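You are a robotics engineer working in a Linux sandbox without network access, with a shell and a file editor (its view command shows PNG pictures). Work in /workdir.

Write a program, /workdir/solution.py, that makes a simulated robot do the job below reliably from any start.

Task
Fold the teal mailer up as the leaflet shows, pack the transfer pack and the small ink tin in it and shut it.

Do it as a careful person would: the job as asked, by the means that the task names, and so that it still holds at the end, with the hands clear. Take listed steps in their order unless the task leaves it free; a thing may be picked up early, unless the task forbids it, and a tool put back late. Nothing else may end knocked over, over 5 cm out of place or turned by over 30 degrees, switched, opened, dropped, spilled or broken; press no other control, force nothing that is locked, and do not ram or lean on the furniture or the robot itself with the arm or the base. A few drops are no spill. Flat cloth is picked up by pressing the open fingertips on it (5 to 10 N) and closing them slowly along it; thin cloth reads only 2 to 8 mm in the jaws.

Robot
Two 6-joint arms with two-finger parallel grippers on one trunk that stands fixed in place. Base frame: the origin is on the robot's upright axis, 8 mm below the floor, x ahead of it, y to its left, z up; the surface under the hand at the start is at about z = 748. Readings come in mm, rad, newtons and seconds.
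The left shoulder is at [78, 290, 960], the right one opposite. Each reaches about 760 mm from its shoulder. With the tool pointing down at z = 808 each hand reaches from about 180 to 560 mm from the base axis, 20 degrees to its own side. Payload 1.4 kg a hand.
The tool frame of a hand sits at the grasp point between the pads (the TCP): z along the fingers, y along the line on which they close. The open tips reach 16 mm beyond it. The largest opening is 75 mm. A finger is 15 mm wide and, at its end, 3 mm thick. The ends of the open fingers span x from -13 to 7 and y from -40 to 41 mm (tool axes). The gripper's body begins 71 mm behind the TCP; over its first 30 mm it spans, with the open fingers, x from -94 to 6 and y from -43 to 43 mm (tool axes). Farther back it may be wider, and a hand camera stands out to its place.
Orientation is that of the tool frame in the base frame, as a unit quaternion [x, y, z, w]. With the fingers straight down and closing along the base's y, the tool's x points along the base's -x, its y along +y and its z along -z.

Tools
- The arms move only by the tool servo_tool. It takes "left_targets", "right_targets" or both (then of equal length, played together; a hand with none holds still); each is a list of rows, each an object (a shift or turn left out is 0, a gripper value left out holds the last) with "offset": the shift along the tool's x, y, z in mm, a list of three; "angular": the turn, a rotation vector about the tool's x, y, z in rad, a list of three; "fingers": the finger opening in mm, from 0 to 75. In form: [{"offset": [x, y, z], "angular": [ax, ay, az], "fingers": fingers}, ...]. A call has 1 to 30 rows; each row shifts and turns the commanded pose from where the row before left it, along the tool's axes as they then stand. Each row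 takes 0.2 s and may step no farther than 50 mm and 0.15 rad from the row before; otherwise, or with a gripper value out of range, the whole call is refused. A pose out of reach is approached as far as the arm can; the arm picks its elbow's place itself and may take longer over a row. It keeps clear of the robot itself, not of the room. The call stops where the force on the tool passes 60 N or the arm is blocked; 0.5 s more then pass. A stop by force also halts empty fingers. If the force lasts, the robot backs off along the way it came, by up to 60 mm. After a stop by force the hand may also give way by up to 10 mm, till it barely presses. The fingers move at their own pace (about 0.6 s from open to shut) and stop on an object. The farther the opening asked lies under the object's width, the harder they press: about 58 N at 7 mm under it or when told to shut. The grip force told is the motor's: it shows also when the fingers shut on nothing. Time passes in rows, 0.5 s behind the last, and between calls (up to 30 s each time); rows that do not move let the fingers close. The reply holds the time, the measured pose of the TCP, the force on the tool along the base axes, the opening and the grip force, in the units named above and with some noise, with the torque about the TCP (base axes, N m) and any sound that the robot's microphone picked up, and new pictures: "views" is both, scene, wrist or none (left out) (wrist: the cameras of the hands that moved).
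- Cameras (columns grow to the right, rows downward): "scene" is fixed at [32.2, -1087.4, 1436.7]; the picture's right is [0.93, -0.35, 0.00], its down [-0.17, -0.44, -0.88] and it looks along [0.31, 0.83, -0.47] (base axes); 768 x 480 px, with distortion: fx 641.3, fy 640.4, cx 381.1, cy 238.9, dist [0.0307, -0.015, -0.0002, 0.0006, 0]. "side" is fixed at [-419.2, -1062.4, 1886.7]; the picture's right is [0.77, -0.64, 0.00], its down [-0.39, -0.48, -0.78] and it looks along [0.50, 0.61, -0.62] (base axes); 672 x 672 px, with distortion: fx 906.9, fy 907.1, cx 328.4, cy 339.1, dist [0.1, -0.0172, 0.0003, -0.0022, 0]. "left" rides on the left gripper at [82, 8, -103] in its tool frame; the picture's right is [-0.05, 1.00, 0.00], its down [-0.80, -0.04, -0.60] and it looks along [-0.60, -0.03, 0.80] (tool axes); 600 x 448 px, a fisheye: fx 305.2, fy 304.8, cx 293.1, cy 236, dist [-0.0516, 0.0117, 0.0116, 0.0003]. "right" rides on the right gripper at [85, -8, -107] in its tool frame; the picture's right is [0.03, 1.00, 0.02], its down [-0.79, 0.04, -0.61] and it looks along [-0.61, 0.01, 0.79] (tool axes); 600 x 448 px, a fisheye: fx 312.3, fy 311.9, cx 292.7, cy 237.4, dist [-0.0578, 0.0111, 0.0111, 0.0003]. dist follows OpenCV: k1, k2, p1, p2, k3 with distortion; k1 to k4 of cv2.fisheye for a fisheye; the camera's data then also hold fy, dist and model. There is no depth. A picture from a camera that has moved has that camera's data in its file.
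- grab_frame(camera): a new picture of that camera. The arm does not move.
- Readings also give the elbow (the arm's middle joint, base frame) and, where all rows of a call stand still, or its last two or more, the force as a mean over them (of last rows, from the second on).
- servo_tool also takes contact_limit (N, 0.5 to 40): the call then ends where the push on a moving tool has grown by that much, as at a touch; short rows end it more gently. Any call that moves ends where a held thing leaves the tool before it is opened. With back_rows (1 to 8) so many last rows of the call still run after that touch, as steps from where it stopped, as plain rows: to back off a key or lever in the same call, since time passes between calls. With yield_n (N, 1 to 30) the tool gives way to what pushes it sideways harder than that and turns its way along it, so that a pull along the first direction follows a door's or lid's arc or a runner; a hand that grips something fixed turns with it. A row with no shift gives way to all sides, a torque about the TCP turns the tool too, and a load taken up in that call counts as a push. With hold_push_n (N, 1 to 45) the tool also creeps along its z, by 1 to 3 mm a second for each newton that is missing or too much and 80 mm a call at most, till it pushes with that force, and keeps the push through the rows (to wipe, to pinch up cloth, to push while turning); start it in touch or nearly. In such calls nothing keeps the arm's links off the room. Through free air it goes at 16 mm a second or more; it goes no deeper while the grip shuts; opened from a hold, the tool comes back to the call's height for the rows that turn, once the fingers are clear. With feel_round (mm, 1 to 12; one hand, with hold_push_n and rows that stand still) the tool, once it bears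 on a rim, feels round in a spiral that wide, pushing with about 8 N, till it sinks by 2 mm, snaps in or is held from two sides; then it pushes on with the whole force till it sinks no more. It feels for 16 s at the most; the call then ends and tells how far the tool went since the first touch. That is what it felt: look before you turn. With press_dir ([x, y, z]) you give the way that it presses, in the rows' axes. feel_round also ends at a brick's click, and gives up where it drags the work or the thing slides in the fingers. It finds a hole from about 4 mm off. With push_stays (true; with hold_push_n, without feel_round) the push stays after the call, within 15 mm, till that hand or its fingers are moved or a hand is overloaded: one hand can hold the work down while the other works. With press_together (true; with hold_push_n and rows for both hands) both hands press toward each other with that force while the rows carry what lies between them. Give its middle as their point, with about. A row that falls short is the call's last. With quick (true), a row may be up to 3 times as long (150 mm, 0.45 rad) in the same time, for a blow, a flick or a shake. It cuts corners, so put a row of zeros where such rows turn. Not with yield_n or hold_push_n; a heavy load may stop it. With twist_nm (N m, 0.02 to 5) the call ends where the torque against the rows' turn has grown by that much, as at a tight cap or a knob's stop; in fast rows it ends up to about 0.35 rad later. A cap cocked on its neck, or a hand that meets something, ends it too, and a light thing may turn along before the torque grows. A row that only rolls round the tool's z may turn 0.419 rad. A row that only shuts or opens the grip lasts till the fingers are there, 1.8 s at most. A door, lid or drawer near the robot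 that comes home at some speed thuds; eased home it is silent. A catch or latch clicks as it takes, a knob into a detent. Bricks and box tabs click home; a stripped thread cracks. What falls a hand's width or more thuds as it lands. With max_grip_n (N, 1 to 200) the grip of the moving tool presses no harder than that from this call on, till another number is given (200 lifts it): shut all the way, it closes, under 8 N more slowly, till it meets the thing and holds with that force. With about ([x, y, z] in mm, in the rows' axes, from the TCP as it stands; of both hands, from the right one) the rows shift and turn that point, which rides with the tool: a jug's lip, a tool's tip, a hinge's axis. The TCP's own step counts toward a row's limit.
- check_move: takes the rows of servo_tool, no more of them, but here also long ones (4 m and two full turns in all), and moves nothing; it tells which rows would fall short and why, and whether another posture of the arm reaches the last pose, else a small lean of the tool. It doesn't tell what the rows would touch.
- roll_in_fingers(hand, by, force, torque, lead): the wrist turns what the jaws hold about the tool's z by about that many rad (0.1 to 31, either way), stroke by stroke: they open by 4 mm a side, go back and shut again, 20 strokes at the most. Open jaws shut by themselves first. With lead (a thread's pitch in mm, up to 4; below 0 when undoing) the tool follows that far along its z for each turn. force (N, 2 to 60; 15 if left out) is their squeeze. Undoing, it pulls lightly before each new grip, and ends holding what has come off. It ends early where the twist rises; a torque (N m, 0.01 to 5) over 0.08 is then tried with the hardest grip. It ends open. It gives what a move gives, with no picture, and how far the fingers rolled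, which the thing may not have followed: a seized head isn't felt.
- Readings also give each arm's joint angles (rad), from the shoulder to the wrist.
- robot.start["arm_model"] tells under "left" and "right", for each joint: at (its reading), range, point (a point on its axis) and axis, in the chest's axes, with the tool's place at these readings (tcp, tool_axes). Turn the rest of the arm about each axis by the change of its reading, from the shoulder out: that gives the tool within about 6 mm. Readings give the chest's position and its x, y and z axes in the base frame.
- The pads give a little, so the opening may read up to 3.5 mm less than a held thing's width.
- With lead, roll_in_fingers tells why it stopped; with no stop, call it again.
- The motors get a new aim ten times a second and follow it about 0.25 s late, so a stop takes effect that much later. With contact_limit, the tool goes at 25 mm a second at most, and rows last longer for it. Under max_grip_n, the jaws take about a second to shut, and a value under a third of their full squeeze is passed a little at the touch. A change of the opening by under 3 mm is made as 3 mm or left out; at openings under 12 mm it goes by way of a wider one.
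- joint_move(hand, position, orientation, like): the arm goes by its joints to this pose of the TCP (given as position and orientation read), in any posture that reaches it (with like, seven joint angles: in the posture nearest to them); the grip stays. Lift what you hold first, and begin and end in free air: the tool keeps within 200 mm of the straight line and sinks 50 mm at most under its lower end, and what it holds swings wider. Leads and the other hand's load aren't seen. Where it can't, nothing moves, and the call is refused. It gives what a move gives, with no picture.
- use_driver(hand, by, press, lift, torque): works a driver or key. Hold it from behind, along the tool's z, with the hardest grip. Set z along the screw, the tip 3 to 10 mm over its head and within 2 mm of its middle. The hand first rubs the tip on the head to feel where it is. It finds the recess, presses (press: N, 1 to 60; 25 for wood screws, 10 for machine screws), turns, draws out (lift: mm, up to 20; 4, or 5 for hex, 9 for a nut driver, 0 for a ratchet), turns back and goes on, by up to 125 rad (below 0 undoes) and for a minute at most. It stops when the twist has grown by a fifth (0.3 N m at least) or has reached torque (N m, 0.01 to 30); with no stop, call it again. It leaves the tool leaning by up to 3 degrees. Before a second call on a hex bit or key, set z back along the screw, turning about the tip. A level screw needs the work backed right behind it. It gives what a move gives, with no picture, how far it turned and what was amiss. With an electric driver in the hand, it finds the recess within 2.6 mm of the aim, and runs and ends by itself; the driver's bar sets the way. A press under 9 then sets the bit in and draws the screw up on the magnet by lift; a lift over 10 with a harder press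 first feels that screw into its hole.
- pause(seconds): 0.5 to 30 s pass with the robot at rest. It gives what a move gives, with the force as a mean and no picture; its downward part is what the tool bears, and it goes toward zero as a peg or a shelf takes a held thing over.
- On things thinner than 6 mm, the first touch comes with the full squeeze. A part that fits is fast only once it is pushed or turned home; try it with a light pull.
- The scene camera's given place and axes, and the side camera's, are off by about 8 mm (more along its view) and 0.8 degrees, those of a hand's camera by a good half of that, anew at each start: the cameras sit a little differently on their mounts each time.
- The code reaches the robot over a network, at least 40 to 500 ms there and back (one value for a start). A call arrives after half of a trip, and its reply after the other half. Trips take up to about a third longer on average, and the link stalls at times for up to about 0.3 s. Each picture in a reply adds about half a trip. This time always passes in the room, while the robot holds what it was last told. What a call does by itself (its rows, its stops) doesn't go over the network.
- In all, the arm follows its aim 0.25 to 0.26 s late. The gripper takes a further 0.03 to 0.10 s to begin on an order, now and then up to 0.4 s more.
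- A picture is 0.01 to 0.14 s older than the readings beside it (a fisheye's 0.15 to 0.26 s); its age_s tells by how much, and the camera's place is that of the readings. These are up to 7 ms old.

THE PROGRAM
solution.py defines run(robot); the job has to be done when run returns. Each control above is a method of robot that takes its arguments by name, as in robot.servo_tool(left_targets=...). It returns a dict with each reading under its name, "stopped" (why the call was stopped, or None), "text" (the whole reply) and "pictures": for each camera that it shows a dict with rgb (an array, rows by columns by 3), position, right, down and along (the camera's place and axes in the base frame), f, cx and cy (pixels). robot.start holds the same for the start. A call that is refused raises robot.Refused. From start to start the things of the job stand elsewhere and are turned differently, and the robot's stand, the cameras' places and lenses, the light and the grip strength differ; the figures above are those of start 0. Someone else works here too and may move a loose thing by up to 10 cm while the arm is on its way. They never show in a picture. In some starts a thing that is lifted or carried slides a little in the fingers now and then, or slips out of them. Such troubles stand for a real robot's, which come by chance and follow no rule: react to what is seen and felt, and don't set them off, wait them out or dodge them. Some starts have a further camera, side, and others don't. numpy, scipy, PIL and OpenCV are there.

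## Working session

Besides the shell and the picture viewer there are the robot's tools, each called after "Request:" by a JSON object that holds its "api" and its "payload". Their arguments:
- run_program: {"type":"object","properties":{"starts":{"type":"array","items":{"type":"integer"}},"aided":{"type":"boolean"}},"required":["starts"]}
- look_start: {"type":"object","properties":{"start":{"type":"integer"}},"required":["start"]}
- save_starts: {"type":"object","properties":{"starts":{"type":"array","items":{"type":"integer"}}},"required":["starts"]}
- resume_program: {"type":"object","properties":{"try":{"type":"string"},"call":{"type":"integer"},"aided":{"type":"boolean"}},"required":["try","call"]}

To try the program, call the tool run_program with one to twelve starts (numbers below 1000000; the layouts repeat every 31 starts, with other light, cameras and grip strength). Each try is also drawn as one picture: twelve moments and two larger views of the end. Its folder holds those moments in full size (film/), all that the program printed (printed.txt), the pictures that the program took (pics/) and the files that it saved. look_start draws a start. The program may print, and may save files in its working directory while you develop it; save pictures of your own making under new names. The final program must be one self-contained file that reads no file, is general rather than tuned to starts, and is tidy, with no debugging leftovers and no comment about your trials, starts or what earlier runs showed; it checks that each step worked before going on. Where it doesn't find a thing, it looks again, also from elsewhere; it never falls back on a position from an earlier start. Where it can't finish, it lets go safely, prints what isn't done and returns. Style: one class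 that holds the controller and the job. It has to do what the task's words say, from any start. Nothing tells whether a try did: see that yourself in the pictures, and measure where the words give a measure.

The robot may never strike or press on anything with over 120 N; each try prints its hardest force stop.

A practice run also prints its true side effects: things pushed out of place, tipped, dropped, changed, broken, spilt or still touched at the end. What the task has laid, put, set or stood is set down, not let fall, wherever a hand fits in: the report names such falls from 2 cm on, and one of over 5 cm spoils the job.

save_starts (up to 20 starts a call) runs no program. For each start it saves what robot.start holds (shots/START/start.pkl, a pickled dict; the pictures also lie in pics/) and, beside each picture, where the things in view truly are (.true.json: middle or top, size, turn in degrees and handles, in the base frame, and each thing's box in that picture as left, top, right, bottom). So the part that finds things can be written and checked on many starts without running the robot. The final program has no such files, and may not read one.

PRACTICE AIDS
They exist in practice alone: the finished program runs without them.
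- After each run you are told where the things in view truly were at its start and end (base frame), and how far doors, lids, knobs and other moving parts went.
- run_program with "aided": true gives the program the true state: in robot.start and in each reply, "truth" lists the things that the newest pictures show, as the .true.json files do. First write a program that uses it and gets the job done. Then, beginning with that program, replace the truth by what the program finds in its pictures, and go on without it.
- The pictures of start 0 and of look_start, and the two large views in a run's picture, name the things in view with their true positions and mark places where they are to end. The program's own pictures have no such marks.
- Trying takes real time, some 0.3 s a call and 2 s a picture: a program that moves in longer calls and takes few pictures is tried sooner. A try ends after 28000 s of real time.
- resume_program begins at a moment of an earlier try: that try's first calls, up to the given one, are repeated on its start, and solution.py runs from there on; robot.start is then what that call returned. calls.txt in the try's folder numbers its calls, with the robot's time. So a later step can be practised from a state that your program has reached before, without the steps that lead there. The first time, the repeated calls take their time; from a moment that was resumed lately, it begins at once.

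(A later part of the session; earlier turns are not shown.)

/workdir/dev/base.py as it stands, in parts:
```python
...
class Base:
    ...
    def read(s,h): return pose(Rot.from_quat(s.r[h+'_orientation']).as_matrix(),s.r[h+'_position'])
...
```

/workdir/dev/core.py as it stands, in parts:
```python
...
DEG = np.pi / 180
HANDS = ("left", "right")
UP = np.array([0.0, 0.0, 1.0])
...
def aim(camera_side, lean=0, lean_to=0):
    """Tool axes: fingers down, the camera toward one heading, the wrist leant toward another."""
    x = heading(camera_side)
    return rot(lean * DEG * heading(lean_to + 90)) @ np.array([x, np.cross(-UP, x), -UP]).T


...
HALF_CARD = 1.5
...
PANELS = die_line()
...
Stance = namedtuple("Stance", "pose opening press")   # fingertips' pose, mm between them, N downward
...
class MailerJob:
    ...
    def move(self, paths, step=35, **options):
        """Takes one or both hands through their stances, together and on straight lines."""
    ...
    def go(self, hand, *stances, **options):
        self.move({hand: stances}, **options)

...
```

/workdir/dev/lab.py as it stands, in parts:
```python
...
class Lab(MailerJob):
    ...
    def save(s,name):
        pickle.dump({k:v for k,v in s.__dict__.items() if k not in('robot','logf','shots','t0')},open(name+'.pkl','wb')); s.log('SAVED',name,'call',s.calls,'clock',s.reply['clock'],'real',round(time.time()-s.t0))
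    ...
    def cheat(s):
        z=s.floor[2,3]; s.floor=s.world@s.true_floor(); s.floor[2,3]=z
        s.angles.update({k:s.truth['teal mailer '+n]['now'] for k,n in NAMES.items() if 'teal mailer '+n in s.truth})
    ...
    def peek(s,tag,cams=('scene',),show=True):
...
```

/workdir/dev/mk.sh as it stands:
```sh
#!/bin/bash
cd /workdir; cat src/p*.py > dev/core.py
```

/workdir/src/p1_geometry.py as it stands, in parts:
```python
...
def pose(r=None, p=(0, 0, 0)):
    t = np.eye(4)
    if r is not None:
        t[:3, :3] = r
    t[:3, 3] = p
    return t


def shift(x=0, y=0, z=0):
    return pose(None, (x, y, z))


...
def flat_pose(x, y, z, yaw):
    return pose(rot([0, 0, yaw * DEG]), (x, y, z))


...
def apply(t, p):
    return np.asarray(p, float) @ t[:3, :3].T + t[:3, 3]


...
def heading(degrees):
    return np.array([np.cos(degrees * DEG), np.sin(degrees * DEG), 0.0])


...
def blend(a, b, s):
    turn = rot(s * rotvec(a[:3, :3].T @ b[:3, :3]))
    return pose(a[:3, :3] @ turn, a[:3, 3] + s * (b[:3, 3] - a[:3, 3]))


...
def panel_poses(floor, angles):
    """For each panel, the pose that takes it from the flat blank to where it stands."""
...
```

```bash
cd /workdir; ./L; cat > solution.py <<'E'
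import sys; sys.path.insert(0,'/workdir/dev')
from lab import *
def run(robot):
    s=Lab(robot,'012*/cal'); S=s.stance; W,Hd='right','left'
    hold=lambda z,pr=0:S(Hd,(-75,-30,z),aim(-90,30,0),press=pr)
    t0=aim(-125,35,-35); e=np.array([139,167,0.]); out=heading(-35)
    F=lambda d,z,pr=0:S(W,e+d*out+z*UP,t0,50,-1,pr)
    s.move({Hd:[hold(30)],W:[F(9,30)]})
    s.move({Hd:[hold(1.5),hold(1.5,14)],W:[F(9,-1.5),F(9,-1.5,4)]},step=10); s.peek('down',('right',))
    s.go(W,F(9,-1.5,.5),F(-11,-1.5,.5),step=4); s.peek('in',('right',))
    def B(a,x,r,off=0): return (x,61.4+r*np.cos(a*DEG)+off*np.sin(a*DEG),r*np.sin(a*DEG)-off*np.cos(a*DEG))
    def G(a): k=min(a/100,1); return S(W,B(a,np.interp(a,[0,25],[130,118]),np.interp(a,[0,25],[112,125])),aim(-125+105*k,35+10*k,-35+15*k),50,-1)
    s.go(W,G(6),G(12),step=5); s.peek('12')
    for a in(40,70,100):
        s.go(W,G(a-20),G(a-10),G(a),step=12); s.peek(str(a))
    s.go(W,*[G(a) for a in(85,70,55,45)],step=20); s.peek('45')
    g=G(45); s.go(W,g._replace(pose=g.pose@shift(z=-70))); s.peek('out'); s.save('a')
E
python3 dev/dry.py
```

```text
/workdir/runs/012_start8
left True 1 tipchange [-2.5  0.8 -2.1] floor [371.2 -44.5 741.4] -82.4 1.5
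right True 1 tipchange [-2.8  5.3  9.1] floor [378.3 -45.2 742.1] -82.5 1.3
left True 1 tipchange [-7.4 -3.6  3. ] floor [372.4 -47.2 743. ] -82.2 0.9
right True 1 tipchange [-0.3 -0.3  1. ] floor [372.6 -44.3 743.2] -81.9 1.0
left True 1 tipchange [-3.3 -0.1  0.9] floor [370.9 -44.5 743.2] -81.8 0.9
right True 1 tipchange [-3.  -1.2 -0.5] floor [368.9 -46.4 743. ] -82.0 1.2
left True 1 tipchange [ 3.8 -0.8  1.8] floor [368.7 -45.3 746.5] -82.0 1.3
left True 1 tipchange [-6.2  1.2  3.3] floor [368.7 -43.8 745.2] -81.9 1.1
left True 1 tipchange [-0.1  0.9 -0.5] floor [367.9 -43.5 744.9] -81.8 1.0
left True 1 tipchange [ 0.7  0.3 -0.3] floor [367.3 -43.7 744.9] -81.8 1.2
left True 1 tipchange [-0.1 -0.5 -0.3] floor [367.8 -43.8 744.8] -81.8 1.4
left True 1 tipchange [ 0.  -0.3 -0.2] floor [368.  -43.9 744.6] -81.9 1.1
left True 1 tipchange [-1.   0.6 -0.1] floor [367.5 -43.7 744.6] -81.8 0.9
left True 1 tipchange [-0.2 -0.1  0.2] floor [367.5 -43.9 744.5] -81.8 1.1
right True 1 tipchange [ 0.5 -0.2 -5.5] floor [367.7 -43.5 743.7] -81.8 1.1
right True 1 tipchange [ 0.2 -0.9  0.5] floor [368.1 -43.1 743.7] -81.7 1.0
right True 1 tipchange [0.1 0.5 0.1] floor [367.9 -43.3 743.8] -81.7 1.1
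right True 1 tipchange [1.8 1.  1.3] floor [368.2 -43.2 743.9] -81.7 1.1
right True 1 tipchange [-0.5  0.  -0.1] floor [368.1 -43.2 744.2] -81.7 1.2
right True 1 tipchange [ 0.2  0.  -0.1] floor [368.4 -43.  744.1] -81.7 1.1
right True 1 tipchange [-1.2  0.2 -0. ] floor [367.9 -42.9 744.1] -81.7 1.1
right True 1 tipchange [-0.4  0.1  0. ] floor [367.7 -42.6 744. ] -81.7 1.2
cal |  |  l[348   0 256] e[ 0 -3  1] w0 r[247 -86 255] e[-1 -2 -1] w0
SAVED cal call 65 clock 85.6 real 65
down arms 34
in arms 25
12 arms 26
40 arms 39
dry ok
```

Request:
{"api": "resume_program", "payload": {"try": "012_start8", "call": 65, "aided": true}}

```text
start 8: the program ran to its end; ended at 107 s after 17 calls; force stops 0; side effects: order box is still touched; picture: runs/013_start8/film.png
truly, at the start (base frame, mm): teal mailer middle [378.0, -43.0, 740.0], turned -82.0 degrees; transfer pack middle [332.0, 269.0, 748.0], turned -17.0 degrees; teal mailer inside top [382.0, -43.0, 742.0], turned -82.0 degrees; small ink tin middle [333.0, -390.0, 749.0], turned 147.0 degrees; teal mailer left wall top middle [356.0, 125.0, 740.0], turned to 0.0 degrees (shut 90.0, open 0.0); teal mailer left outer wall middle [361.0, 90.0, 740.0], turned to 0.0 degrees (shut 90.0, open 0.0); teal mailer left inner wall middle [352.0, 159.0, 740.0], turned to 0.0 degrees (shut 90.0, open 0.0); teal mailer left front ear middle [271.0, 71.0, 740.0], turned to -0.0 degrees (shut 90.0, open 0.0); teal mailer right front ear middle [304.0, -182.0, 740.0], turned to -0.0 degrees (shut 90.0, open 0.0); teal mailer left back ear middle [453.0, 95.0, 740.0], turned to 0.0 degrees (shut 90.0, open 0.0); teal mailer front wall middle [286.0, -56.0, 740.0], turned to 0.0 degrees (shut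 90.0, open 0.0); teal mailer right outer wall middle [396.0, -177.0, 740.0], turned to 0.0 degrees (shut 90.0, open 0.0); teal mailer right wall top middle [401.0, -212.0, 740.0], turned to 0.0 degrees (shut 90.0, open 0.0); teal mailer right inner wall middle [405.0, -246.0, 740.0], turned to 0.0 degrees (shut 90.0, open 0.0); teal mailer back wall middle [471.0, -31.0, 740.0], turned to -0.0 degrees (shut 90.0, open 0.0); teal mailer right back ear middle [486.0, -158.0, 740.0], turned to 0.0 degrees (shut 90.0, open 0.0)
truly, at the end (base frame, mm): teal mailer middle [377.0, -43.0, 740.0], turned -82.0 degrees; transfer pack middle [332.0, 269.0, 748.0], turned -17.0 degrees; teal mailer inside top [381.0, -43.0, 742.0], turned -82.0 degrees; small ink tin middle [333.0, -390.0, 749.0], turned 147.0 degrees; teal mailer right outer wall middle [397.0, -177.0, 741.0], turned to 0.0 degrees (shut 90.0, open 0.0); teal mailer right front ear middle [305.0, -182.0, 741.0], turned to 0.0 degrees (shut 90.0, open 0.0); teal mailer front wall middle [286.0, -56.0, 741.0], turned to 0.0 degrees (shut 90.0, open 0.0); teal mailer right wall top middle [402.0, -211.0, 741.0], turned to -0.0 degrees (shut 90.0, open 0.0); teal mailer right back ear middle [486.0, -156.0, 741.0], turned to 0.0 degrees (shut 90.0, open 0.0); teal mailer back wall middle [470.0, -30.0, 740.0], turned to -0.0 degrees (shut 90.0, open 0.0); teal mailer right inner wall middle [407.0, -245.0, 741.0], turned to -0.0 degrees (shut 90.0, open 0.0); teal mailer right lid wing middle [577.0, -131.0, 741.0], turned to 1.1 degrees (shut 90.0, open 0.0); teal mailer left outer wall middle [358.0, 90.0, 740.0], turned to -0.0 degrees (shut 90.0, open 0.0); teal mailer left front ear middle [268.0, 70.0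, 741.0], turned to 0.0 degrees (shut 90.0, open 0.0); teal mailer lid middle [560.0, -17.0, 740.0], turned to 0.0 degrees (shut 90.0, open 0.0); teal mailer left back ear middle [450.0, 96.0, 741.0], turned to 0.0 degrees (shut 90.0, open 0.0)
truly, parts that move: teal mailer left wall top turns from 90 (shut) to 0 (open) degrees: 0 at the start, 0 to 0 on the way, 0 at the end; teal mailer left outer wall turns from 90 (shut) to 0 (open) degrees: 0 at the start, 0 to 0 on the way, -0 at the end; teal mailer left inner wall turns from 90 (shut) to 0 (open) degrees: 0 at the start, 0 to 0 on the way, 0 at the end; teal mailer left front ear turns from 90 (shut) to 0 (open) degrees: -0 at the start, -0 to -0 on the way, 0 at the end; teal mailer right front ear turns from 90 (shut) to 0 (open) degrees: -0 at the start, -0 to -0 on the way, 0 at the end; teal mailer left back ear turns from 90 (shut) to 0 (open) degrees: 0 at the start, 0 to 0 on the way, 0 at the end; teal mailer front wall turns from 90 (shut) to 0 (open) degrees: 0 at the start, 0 to 0 on the way, 0 at the end; teal mailer right outer wall turns from 90 (shut) to 0 (open) degrees: 0 at the start, 0 to 0 on the way, 0 at the end
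```

```bash
cd /workdir; ./L
```

```text
/workdir/runs/013_start8
down |  | box[0 0 0] yaw-0 tilt0 l[-74 -33  -2] e[ 1 -3 -4] w0 r[128 172  13] e[-2 -2  0] w50
in |  | box[0 0 0] yaw-0 tilt0 l[-74 -34  -2] e[ 1 -4 -4] w0 r[120 179  14] e[ 7 -6  1] w50
12 | Rw=1 | box[ 0 -1  0] yaw-0 tilt0 l[-74 -34  -2] e[ 1 -4 -4] w0 r[104 183  37] e[-1 -1 -2] w50
40 | Rw=1 | box[ 0 -1  0] yaw-0 tilt0 l[-74 -34  -2] e[ 1 -4 -4] w0 r[ 96 154  92] e[-1  2 -1] w50
70 | Rw=1 | box[ 0 -1  0] yaw-0 tilt0 l[-74 -34  -2] e[ 1 -4 -4] w0 r[100  88 124] e[-1  1 -1] w50
100 | Rw=1 | box[ 0 -1  0] yaw-0 tilt0 l[-74 -34  -2] e[ 1 -4 -4] w0 r[109  17 123] e[ 0  0 -1] w50
45 | Rw=1 | box[ 0 -1  0] yaw-0 tilt0 l[-74 -34  -2] e[ 1 -4 -4] w0 r[ 97 142  99] e[ 0  0 -1] w50
out | Rw=1 | box[ 0 -1  0] yaw-0 tilt0 l[-74 -34  -2] e[ 1 -4 -4] w0 r[137 121 151] e[ 1 -1 -3] w50
SAVED a call 82 clock 106.8 real 29
```

View /workdir/v/m.png

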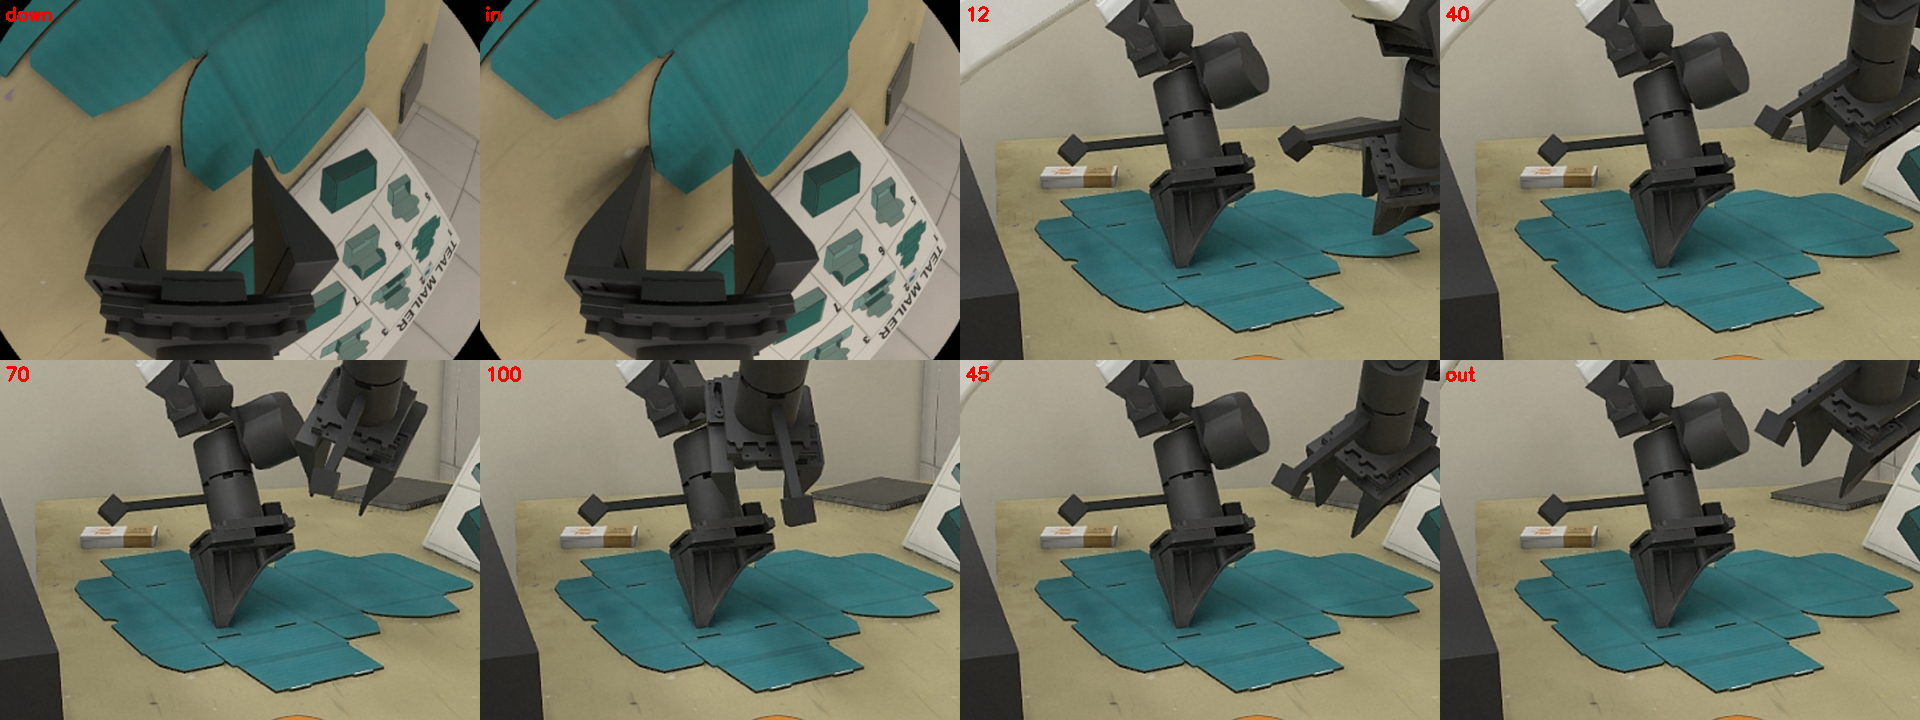

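```bash
cd /workdir; cat > solution.py <<'E'
import sys; sys.path.insert(0,'/workdir/dev')
from lab import *
def on(name,p,**a):
    A=dict.fromkeys(PANELS,0.); A.update({k.replace('_',' '):v for k,v in a.items()}); return apply(panel_poses(np.eye(4),A)[name],p)
def run(robot):
    s=Lab(robot,'012*/cal'); S=s.stance; W,Hd='right','left'
    hold=lambda z,pr=0:S(Hd,(75,-30,z),aim(-90,30,0),press=pr)
    t0=aim(-125,15,-35); e=np.array([139,167,0.]); out=heading(-35)
    F=lambda d,z,pr=0,a=0,t=t0:S(W,on('right wing',e+d*out+z*UP,right_wing=a),t,50,-1,pr)
    s.move({Hd:[hold(30)],W:[F(7,30)]})
    s.move({Hd:[hold(1.5),hold(1.5,14)],W:[F(7,-1),F(7,-1,4)]},step=10)
    s.go(W,F(7,-1,1),F(-18,-1,1),step=4); s.peek('in',('right',))
    for a in(5,10,20,32,45): s.go(W,F(-18+a/6,-1-a/15,0,a),step=4); s.peek(f'w{a}',('right',),a in(20,45))
    s.go(W,F(-5,-4,0,30),F(10,-5,0,15),step=8); s.peek('rel',('right',))
    def B(a,x,r,off=0): return (x,61.4+r*np.cos(a*DEG)+off*np.sin(a*DEG),r*np.sin(a*DEG)-off*np.cos(a*DEG))
    def G(a): k=min(a/100,1); return S(W,B(a,np.interp(a,[0,25],[122,112]),np.interp(a,[0,25],[118,125])),aim(-125+105*k,45,-35+15*k),50,-1)
    s.go(W,F(10,2,t=aim(-125,45,-35)),G(1),G(6),G(12),step=6); s.peek('12')
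    for a in(40,70,100):
        s.go(W,G(a-20),G(a-10),G(a),step=12); s.peek(str(a))
    s.go(W,*[G(a) for a in(85,70,55,45)],step=20); s.peek('45')
    g=G(45); s.go(W,g._replace(pose=g.pose@shift(z=-70))); s.peek('out'); s.save('a')
E
python3 dev/dry.py
```

```text
UNREACH right [125.  176.8  36.5] [0.19, 1.19, 0.73, 1.06, 1.36, 0.67]Traceback (most recent call last):
  File "/workdir/dev/dry.py", line 42, in <module>
    if len(sys.argv)<2: runpy.run_path('/workdir/solution.py')['run'](F)
                        ~~~~~~~~~~~~~~~~~~~~~~~~~~~~~~~~~~~~~~~~~~~~~^^^
  File "/workdir/solution.py", line 10, in run
    s.move({Hd:[hold(30)],W:[F(7,30)]})
    ~~~~~~^^^^^^^^^^^^^^^^^^^^^^^^^^^^^
  File "/workdir/dev/core.py", line 532, in move
    plans = {hand: self.plan(hand, stances[1:]) for hand, stances in dense.items()}
                   ~~~~~~~~~^^^^^^^^^^^^^^^^^^^
  File "/workdir/dev/dry.py", line 36, in p2
    return plan(s,h,st)
  File "/workdir/dev/core.py", line 509, in plan
    raise RuntimeError(f"the {hand} hand can't reach {stance.pose[:3, 3].round()}")
RuntimeError: the right hand can't reach [ 561. -141.  780.]
```

Request:
{"api": "resume_program", "payload": {"try": "012_start8", "call": 65, "aided": true}}

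```text
start 8: the program crashed; ended at 86 s after 0 calls; force stops 0; side effects: none; picture: runs/014_start8/film.png
truly, at the start (base frame, mm): teal mailer middle [378.0, -43.0, 740.0], turned -82.0 degrees; transfer pack middle [332.0, 269.0, 748.0], turned -17.0 degrees; teal mailer inside top [382.0, -43.0, 742.0], turned -82.0 degrees; small ink tin middle [333.0, -390.0, 749.0], turned 147.0 degrees; teal mailer left wall top middle [356.0, 125.0, 740.0], turned to 0.0 degrees (shut 90.0, open 0.0); teal mailer left outer wall middle [361.0, 90.0, 740.0], turned to 0.0 degrees (shut 90.0, open 0.0); teal mailer left inner wall middle [352.0, 159.0, 740.0], turned to 0.0 degrees (shut 90.0, open 0.0); teal mailer left front ear middle [271.0, 71.0, 740.0], turned to -0.0 degrees (shut 90.0, open 0.0); teal mailer right front ear middle [304.0, -182.0, 740.0], turned to -0.0 degrees (shut 90.0, open 0.0); teal mailer left back ear middle [453.0, 95.0, 740.0], turned to 0.0 degrees (shut 90.0, open 0.0); teal mailer front wall middle [286.0, -56.0, 740.0], turned to 0.0 degrees (shut 90.0, open 0.0); teal mailer right outer wall middle [396.0, -177.0, 740.0], turned to 0.0 degrees (shut 90.0, open 0.0); teal mailer right wall top middle [401.0, -212.0, 740.0], turned to 0.0 degrees (shut 90.0, open 0.0); teal mailer right inner wall middle [405.0, -246.0, 740.0], turned to 0.0 degrees (shut 90.0, open 0.0); teal mailer back wall middle [471.0, -31.0, 740.0], turned to -0.0 degrees (shut 90.0, open 0.0); teal mailer right back ear middle [486.0, -158.0, 740.0], turned to 0.0 degrees (shut 90.0, open 0.0)
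truly, at the end (base frame, mm): teal mailer middle [378.0, -43.0, 740.0], turned -82.0 degrees; transfer pack middle [332.0, 269.0, 748.0], turned -17.0 degrees; teal mailer inside top [382.0, -43.0, 742.0], turned -82.0 degrees; small ink tin middle [333.0, -390.0, 749.0], turned 147.0 degrees; teal mailer right inner wall middle [405.0, -246.0, 740.0], turned to 0.0 degrees (shut 90.0, open 0.0); teal mailer right wall top middle [401.0, -212.0, 740.0], turned to 0.0 degrees (shut 90.0, open 0.0); teal mailer right front ear middle [304.0, -182.0, 740.0], turned to -0.0 degrees (shut 90.0, open 0.0); teal mailer right outer wall middle [396.0, -177.0, 740.0], turned to 0.0 degrees (shut 90.0, open 0.0); teal mailer left inner wall middle [352.0, 159.0, 740.0], turned to 0.0 degrees (shut 90.0, open 0.0); teal mailer left wall top middle [356.0, 125.0, 740.0], turned to 0.0 degrees (shut 90.0, open 0.0); teal mailer left outer wall middle [361.0, 90.0, 740.0], turned to 0.0 degrees (shut 90.0, open 0.0); teal mailer right back ear middle [486.0, -158.0, 740.0], turned to 0.0 degrees (shut 90.0, open 0.0); teal mailer left front ear middle [271.0, 71.0, 740.0], turned to -0.0 degrees (shut 90.0, open 0.0); teal mailer left back ear middle [453.0, 95.0, 740.0], turned to 0.0 degrees (shut 90.0, open 0.0); teal mailer front wall middle [286.0, -56.0, 740.0], turned to 0.0 degrees (shut 90.0, open 0.0); teal mailer left lid wing middle [547.0, 95.0, 740.0], turned to 0.0 degrees (shut 90.0, open 0.0)
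truly, parts that move: teal mailer left wall top turns from 90 (shut) to 0 (open) degrees: 0 at the start, 0 to 0 on the way, 0 at the end; teal mailer left outer wall turns from 90 (shut) to 0 (open) degrees: 0 at the start, 0 to 0 on the way, 0 at the end; teal mailer left inner wall turns from 90 (shut) to 0 (open) degrees: 0 at the start, 0 to 0 on the way, 0 at the end; teal mailer left front ear turns from 90 (shut) to 0 (open) degrees: -0 at the start, -0 to -0 on the way, -0 at the end; teal mailer right front ear turns from 90 (shut) to 0 (open) degrees: -0 at the start, -0 to -0 on the way, -0 at the end; teal mailer left back ear turns from 90 (shut) to 0 (open) degrees: 0 at the start, 0 to 0 on the way, 0 at the end; teal mailer front wall turns from 90 (shut) to 0 (open) degrees: 0 at the start, 0 to 0 on the way, 0 at the end; teal mailer right outer wall turns from 90 (shut) to 0 (open) degrees: 0 at the start, 0 to 0 on the way, 0 at the end
Traceback (most recent call last):
  File "solution.py", line 10, in run
    s.move({Hd:[hold(30)],W:[F(7,30)]})
    ~~~~~~^^^^^^^^^^^^^^^^^^^^^^^^^^^^^
  File "/workdir/dev/core.py", line 532, in move
    plans = {hand: self.plan(hand, stances[1:]) for hand, stances in dense.items()}
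                   ~~~~~~~~~^^^^^^^^^^^^^^^^^^^
  File "/workdir/dev/core.py", line 509, in plan
    raise RuntimeError(f"the {hand} hand can't reach {stance.pose[:3, 3].round()}")
RuntimeError: the right hand can't reach [ 561. -141.  780.]
```

```bash
cd /workdir; ./L
```

```text
/workdir/runs/014_start8
    plans = {hand: self.plan(hand, stances[1:]) for hand, stances in dense.items()}
                   ~~~~~~~~~^^^^^^^^^^^^^^^^^^^
  File "/workdir/dev/core.py", line 509, in plan
    raise RuntimeError(f"the {hand} hand can't reach {stance.pose[:3, 3].round()}")
RuntimeError: the right hand can't reach [ 561. -141.  780.]
```

View /workdir/v/m.png

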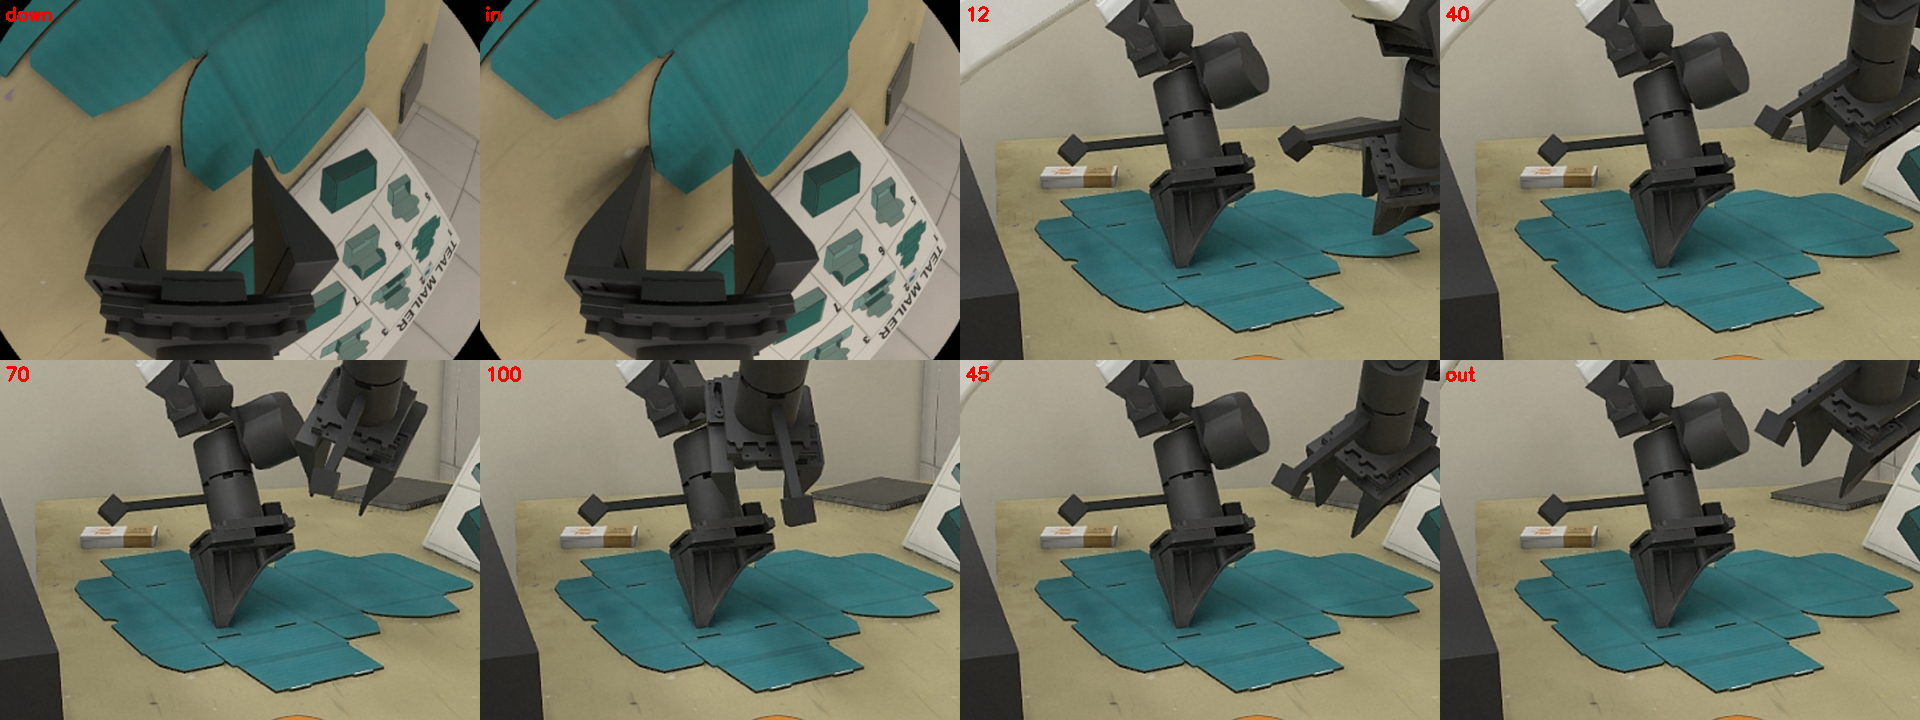

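```bash
cd /workdir; sed -i 's/t0=aim(-125,15,-35)/t0=aim(-125,21,-35)/; s/F(7,30)/F(7,18)/' solution.py; python3 dev/dry.py 2>&1 | tail -12
```

```text
    ~~~~^^^^^^^^^^^^^^^^^^^^^^^^^^^^^^^^
  File "/workdir/dev/core.py", line 545, in go
    self.move({hand: stances}, **options)
    ~~~~~~~~~^^^^^^^^^^^^^^^^^^^^^^^^^^^^
  File "/workdir/dev/core.py", line 532, in move
    plans = {hand: self.plan(hand, stances[1:]) for hand, stances in dense.items()}
                   ~~~~~~~~~^^^^^^^^^^^^^^^^^^^
  File "/workdir/dev/dry.py", line 36, in p2
    return plan(s,h,st)
  File "/workdir/dev/core.py", line 509, in plan
    raise RuntimeError(f"the {hand} hand can't reach {stance.pose[:3, 3].round()}")
RuntimeError: the right hand can't reach [ 570. -122.  752.]
```

```bash
cd /workdir; cat > src/p5_placing.py <<'E'

    # ---------------------------------------------------------- placing the mailer

    def pressing(self, hand, point, rise=0, press=0):
        """Shut fingertips on a point of the room, leaning toward their own shoulder."""
        x, y, _ = self.chain[hand]["point"][0] - point
        home = np.arctan2(y, x) / DEG
        return Stance(pose(aim(home, 22, home), point + rise * UP), 0, press)

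    def drag(self, target, spots):
        """Slides the mailer over the table with both hands pressing on the given spots."""
        start, lift = self.floor, HALF_CARD + 2

        def both(stops):
            return {hand: [self.pressing(hand, apply(blend(start, target, s), [*spots[hand], lift]), rise, press)
                           for s, rise, press in stops] for hand in HANDS}

        self.move(both([(0, 40, 0)]))
        self.move(both([(0, 0, 0), (0, 0, 7)] + [(s, 0, 7) for s in np.linspace(0, 1, 7)] + [(1, 0, 0), (1, 40, 0)]), step=14)
        self.floor = target
E
python3 - <<'E'
s=open('solution.py').read()
s=s.replace("    hold=lambda","""    s.drag(flat_pose(385,-10,s.floor[2,3],-115),{'left':(-135,0),'right':(135,0)}); s.peek('drag'); s.cheat()
    s.move({h:[S(h,(140,30,90),aim(-90,25,0))] for h in HANDS}); s.save('d')
    hold=lambda""").replace('aim(-125,21','aim(-125,15')
open('solution.py','w').write(s)
E
python3 dev/dry.py 2>&1 | tail -12
```

```text
                        ~~~~~~~~~~~~~~~~~~~~~~~~~~~~~~~~~~~~~~~~~~~~~^^^
  File "/workdir/solution.py", line 8, in run
    s.move({h:[S(h,(140,30,90),aim(-90,25,0))] for h in HANDS}); s.save('d')
    ~~~~~~^^^^^^^^^^^^^^^^^^^^^^^^^^^^^^^^^^^^^^^^^^^^^^^^^^^^^
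  File "/workdir/dev/core.py", line 532, in move
    plans = {hand: self.plan(hand, stances[1:]) for hand, stances in dense.items()}
                   ~~~~~~~~~^^^^^^^^^^^^^^^^^^^
  File "/workdir/dev/dry.py", line 36, in p2
    return plan(s,h,st)
  File "/workdir/dev/core.py", line 509, in plan
    raise RuntimeError(f"the {hand} hand can't reach {stance.pose[:3, 3].round()}")
RuntimeError: the left hand can't reach [471. 104. 834.]
```

```bash
cd /workdir; sed -i 's/(140,30,90),aim(-90,25,0)/(130,-20,60),aim(-90,25,-40)/' solution.py; python3 - <<'E'
s=open('dev/dry.py').read()
s=s.replace("if len(sys.argv)<2: runpy.run_path('/workdir/solution.py')['run'](F)\nprint('dry ok')","""try:
    if len(sys.argv)<2: runpy.run_path('/workdir/solution.py')['run'](F)
    print('dry ok')
except Exception as e:
    print(repr(e),[(f.name,f.lineno) for f in traceback.extract_tb(e.__traceback__)][1:])""")
open('dev/dry.py','w').write(s)
E
python3 dev/dry.py
```

```text
dry ok
```

Request:
{"api": "resume_program", "payload": {"try": "012_start8", "call": 65, "aided": true}}

```text
start 8: the program ran to its end; ended at 124 s after 32 calls; force stops 0; side effects: order box is still touched; picture: runs/015_start8/film.png
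truly, at the start (base frame, mm): teal mailer middle [378.0, -43.0, 740.0], turned -82.0 degrees; transfer pack middle [332.0, 269.0, 748.0], turned -17.0 degrees; teal mailer inside top [382.0, -43.0, 742.0], turned -82.0 degrees; small ink tin middle [333.0, -390.0, 749.0], turned 147.0 degrees; teal mailer left wall top middle [356.0, 125.0, 740.0], turned to 0.0 degrees (shut 90.0, open 0.0); teal mailer left outer wall middle [361.0, 90.0, 740.0], turned to 0.0 degrees (shut 90.0, open 0.0); teal mailer left inner wall middle [352.0, 159.0, 740.0], turned to 0.0 degrees (shut 90.0, open 0.0); teal mailer left front ear middle [271.0, 71.0, 740.0], turned to -0.0 degrees (shut 90.0, open 0.0); teal mailer right front ear middle [304.0, -182.0, 740.0], turned to -0.0 degrees (shut 90.0, open 0.0); teal mailer left back ear middle [453.0, 95.0, 740.0], turned to 0.0 degrees (shut 90.0, open 0.0); teal mailer front wall middle [286.0, -56.0, 740.0], turned to 0.0 degrees (shut 90.0, open 0.0); teal mailer right outer wall middle [396.0, -177.0, 740.0], turned to 0.0 degrees (shut 90.0, open 0.0); teal mailer right wall top middle [401.0, -212.0, 740.0], turned to 0.0 degrees (shut 90.0, open 0.0); teal mailer right inner wall middle [405.0, -246.0, 740.0], turned to 0.0 degrees (shut 90.0, open 0.0); teal mailer back wall middle [471.0, -31.0, 740.0], turned to -0.0 degrees (shut 90.0, open 0.0); teal mailer right back ear middle [486.0, -158.0, 740.0], turned to 0.0 degrees (shut 90.0, open 0.0)
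truly, at the end (base frame, mm): teal mailer middle [398.0, -26.0, 740.0], turned -98.0 degrees; transfer pack middle [332.0, 269.0, 748.0], turned -17.0 degrees; teal mailer inside top [402.0, -27.0, 742.0], turned -98.0 degrees; small ink tin middle [333.0, -390.0, 749.0], turned 147.0 degrees; teal mailer left outer wall middle [416.0, 107.0, 741.0], turned to 0.0 degrees (shut 90.0, open 0.0); teal mailer left front ear middle [324.0, 112.0, 741.0], turned to 0.0 degrees (shut 90.0, open 0.0); teal mailer left wall top middle [421.0, 142.0, 741.0], turned to 0.2 degrees (shut 90.0, open 0.0); teal mailer front wall middle [306.0, -14.0, 741.0], turned to 0.0 degrees (shut 90.0, open 0.0); teal mailer left inner wall middle [425.0, 176.0, 741.0], turned to 0.0 degrees (shut 90.0, open 0.0); teal mailer left back ear middle [506.0, 88.0, 741.0], turned to 0.0 degrees (shut 90.0, open 0.0); teal mailer back wall middle [490.0, -39.0, 740.0], turned to -0.0 degrees (shut 90.0, open 0.0); teal mailer right back ear middle [472.0, -165.0, 741.0], turned to 0.0 degrees (shut 90.0, open 0.0); teal mailer right lid wing middle [566.0, -166.0, 741.0], turned to 0.5 degrees (shut 90.0, open 0.0); teal mailer right wall top middle [375.0, -195.0, 741.0], turned to 0.1 degrees (shut 90.0, open 0.0); teal mailer right outer wall middle [380.0, -160.0, 741.0], turned to -0.0 degrees (shut 90.0, open 0.0); teal mailer right inner wall middle [370.0, -229.0, 741.0], turned to 0.0 degrees (shut 90.0, open 0.0)
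truly, parts that move: teal mailer left wall top turns from 90 (shut) to 0 (open) degrees: 0 at the start, 0 to 0.2 on the way, 0.2 at the end; teal mailer left outer wall turns from 90 (shut) to 0 (open) degrees: 0 at the start, 0 to 0 on the way, 0 at the end; teal mailer left inner wall turns from 90 (shut) to 0 (open) degrees: 0 at the start, 0 to 0 on the way, 0 at the end; teal mailer left front ear turns from 90 (shut) to 0 (open) degrees: -0 at the start, -0 to -0 on the way, 0 at the end; teal mailer right front ear turns from 90 (shut) to 0 (open) degrees: -0 at the start, -0 to -0 on the way, 0 at the end; teal mailer left back ear turns from 90 (shut) to 0 (open) degrees: 0 at the start, 0 to 0 on the way, 0 at the end; teal mailer front wall turns from 90 (shut) to 0 (open) degrees: 0 at the start, 0 to 0 on the way, 0 at the end; teal mailer right outer wall turns from 90 (shut) to 0 (open) degrees: 0 at the start, 0 to 0 on the way, -0 at the end
```

```bash
cd /workdir; ./L
```

```text
/workdir/runs/015_start8
drag |  | box[16  5  1] yaw14 tilt0 l[134   0  44] e[-1  0  1] w0 r[135  -1  43] e[ 0 -1  0] w0
SAVED d call 69 clock 95.6 real 12
in |  | box[0 0 0] yaw0 tilt0 l[ 76 -33  -1] e[ 1 -3 -2] w0 r[121 173   3] e[ 17 -19  -3] w50
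w5 |  | box[0 1 0] yaw1 tilt0 l[ 76 -33  -1] e[ 1 -3 -2] w0 r[114 183   5] e[ 9 -8 -3] w50
w10 |  | box[0 1 0] yaw1 tilt0 l[ 76 -33  -1] e[ 1 -3 -2] w0 r[114 183   5] e[ 8 -7 -5] w50
w20 | Rw=2 | box[0 1 0] yaw1 tilt0 l[ 76 -33  -1] e[ 1 -3 -2] w0 r[114 183   7] e[ 8 -7 -9] w50
w32 | Rw=1 | box[0 1 0] yaw1 tilt0 l[ 76 -33  -1] e[ 1 -3 -2] w0 r[108 184  17] e[ 3 -4 -6] w50
w45 | Rw=1 | box[0 1 0] yaw1 tilt0 l[ 76 -33  -1] e[ 1 -3 -2] w0 r[104 187  29] e[ 2  0 -2] w50
rel | Rw=1 | box[0 1 0] yaw1 tilt0 l[ 76 -33  -1] e[ 1 -3 -2] w0 r[127 174  13] e[ 0 -1 -2] w50
12 |  | box[-2  5  0] yaw3 tilt0 l[ 76 -33  -1] e[ 1 -3 -2] w0 r[100 186  42] e[ 0  0 -1] w50
40 |  | box[-2  5  0] yaw3 tilt0 l[ 76 -33  -1] e[ 1 -3 -2] w0 r[ 91 150  94] e[-2 -1  0] w50
70 |  | box[-2  5  0] yaw3 tilt0 l[ 76 -33  -1] e[ 1 -3 -2] w0 r[ 95  87 126] e[-1  0  0] w50
100 |  | box[-2  5  0] yaw3 tilt0 l[ 76 -33  -1] e[ 1 -3 -2] w0 r[103  17 124] e[0 1 1] w50
45 |  | box[-2  5  0] yaw3 tilt0 l[ 76 -33  -1] e[ 1 -3 -2] w0 r[ 91 139 100] e[-1 -3 -1] w50
out |  | box[-2  5  0] yaw3 tilt0 l[ 75 -33  -1] e[ 0 -3 -2] w0 r[135 120 152] e[-1  2  1] w50
SAVED a call 97 clock 123.9 real 62
```

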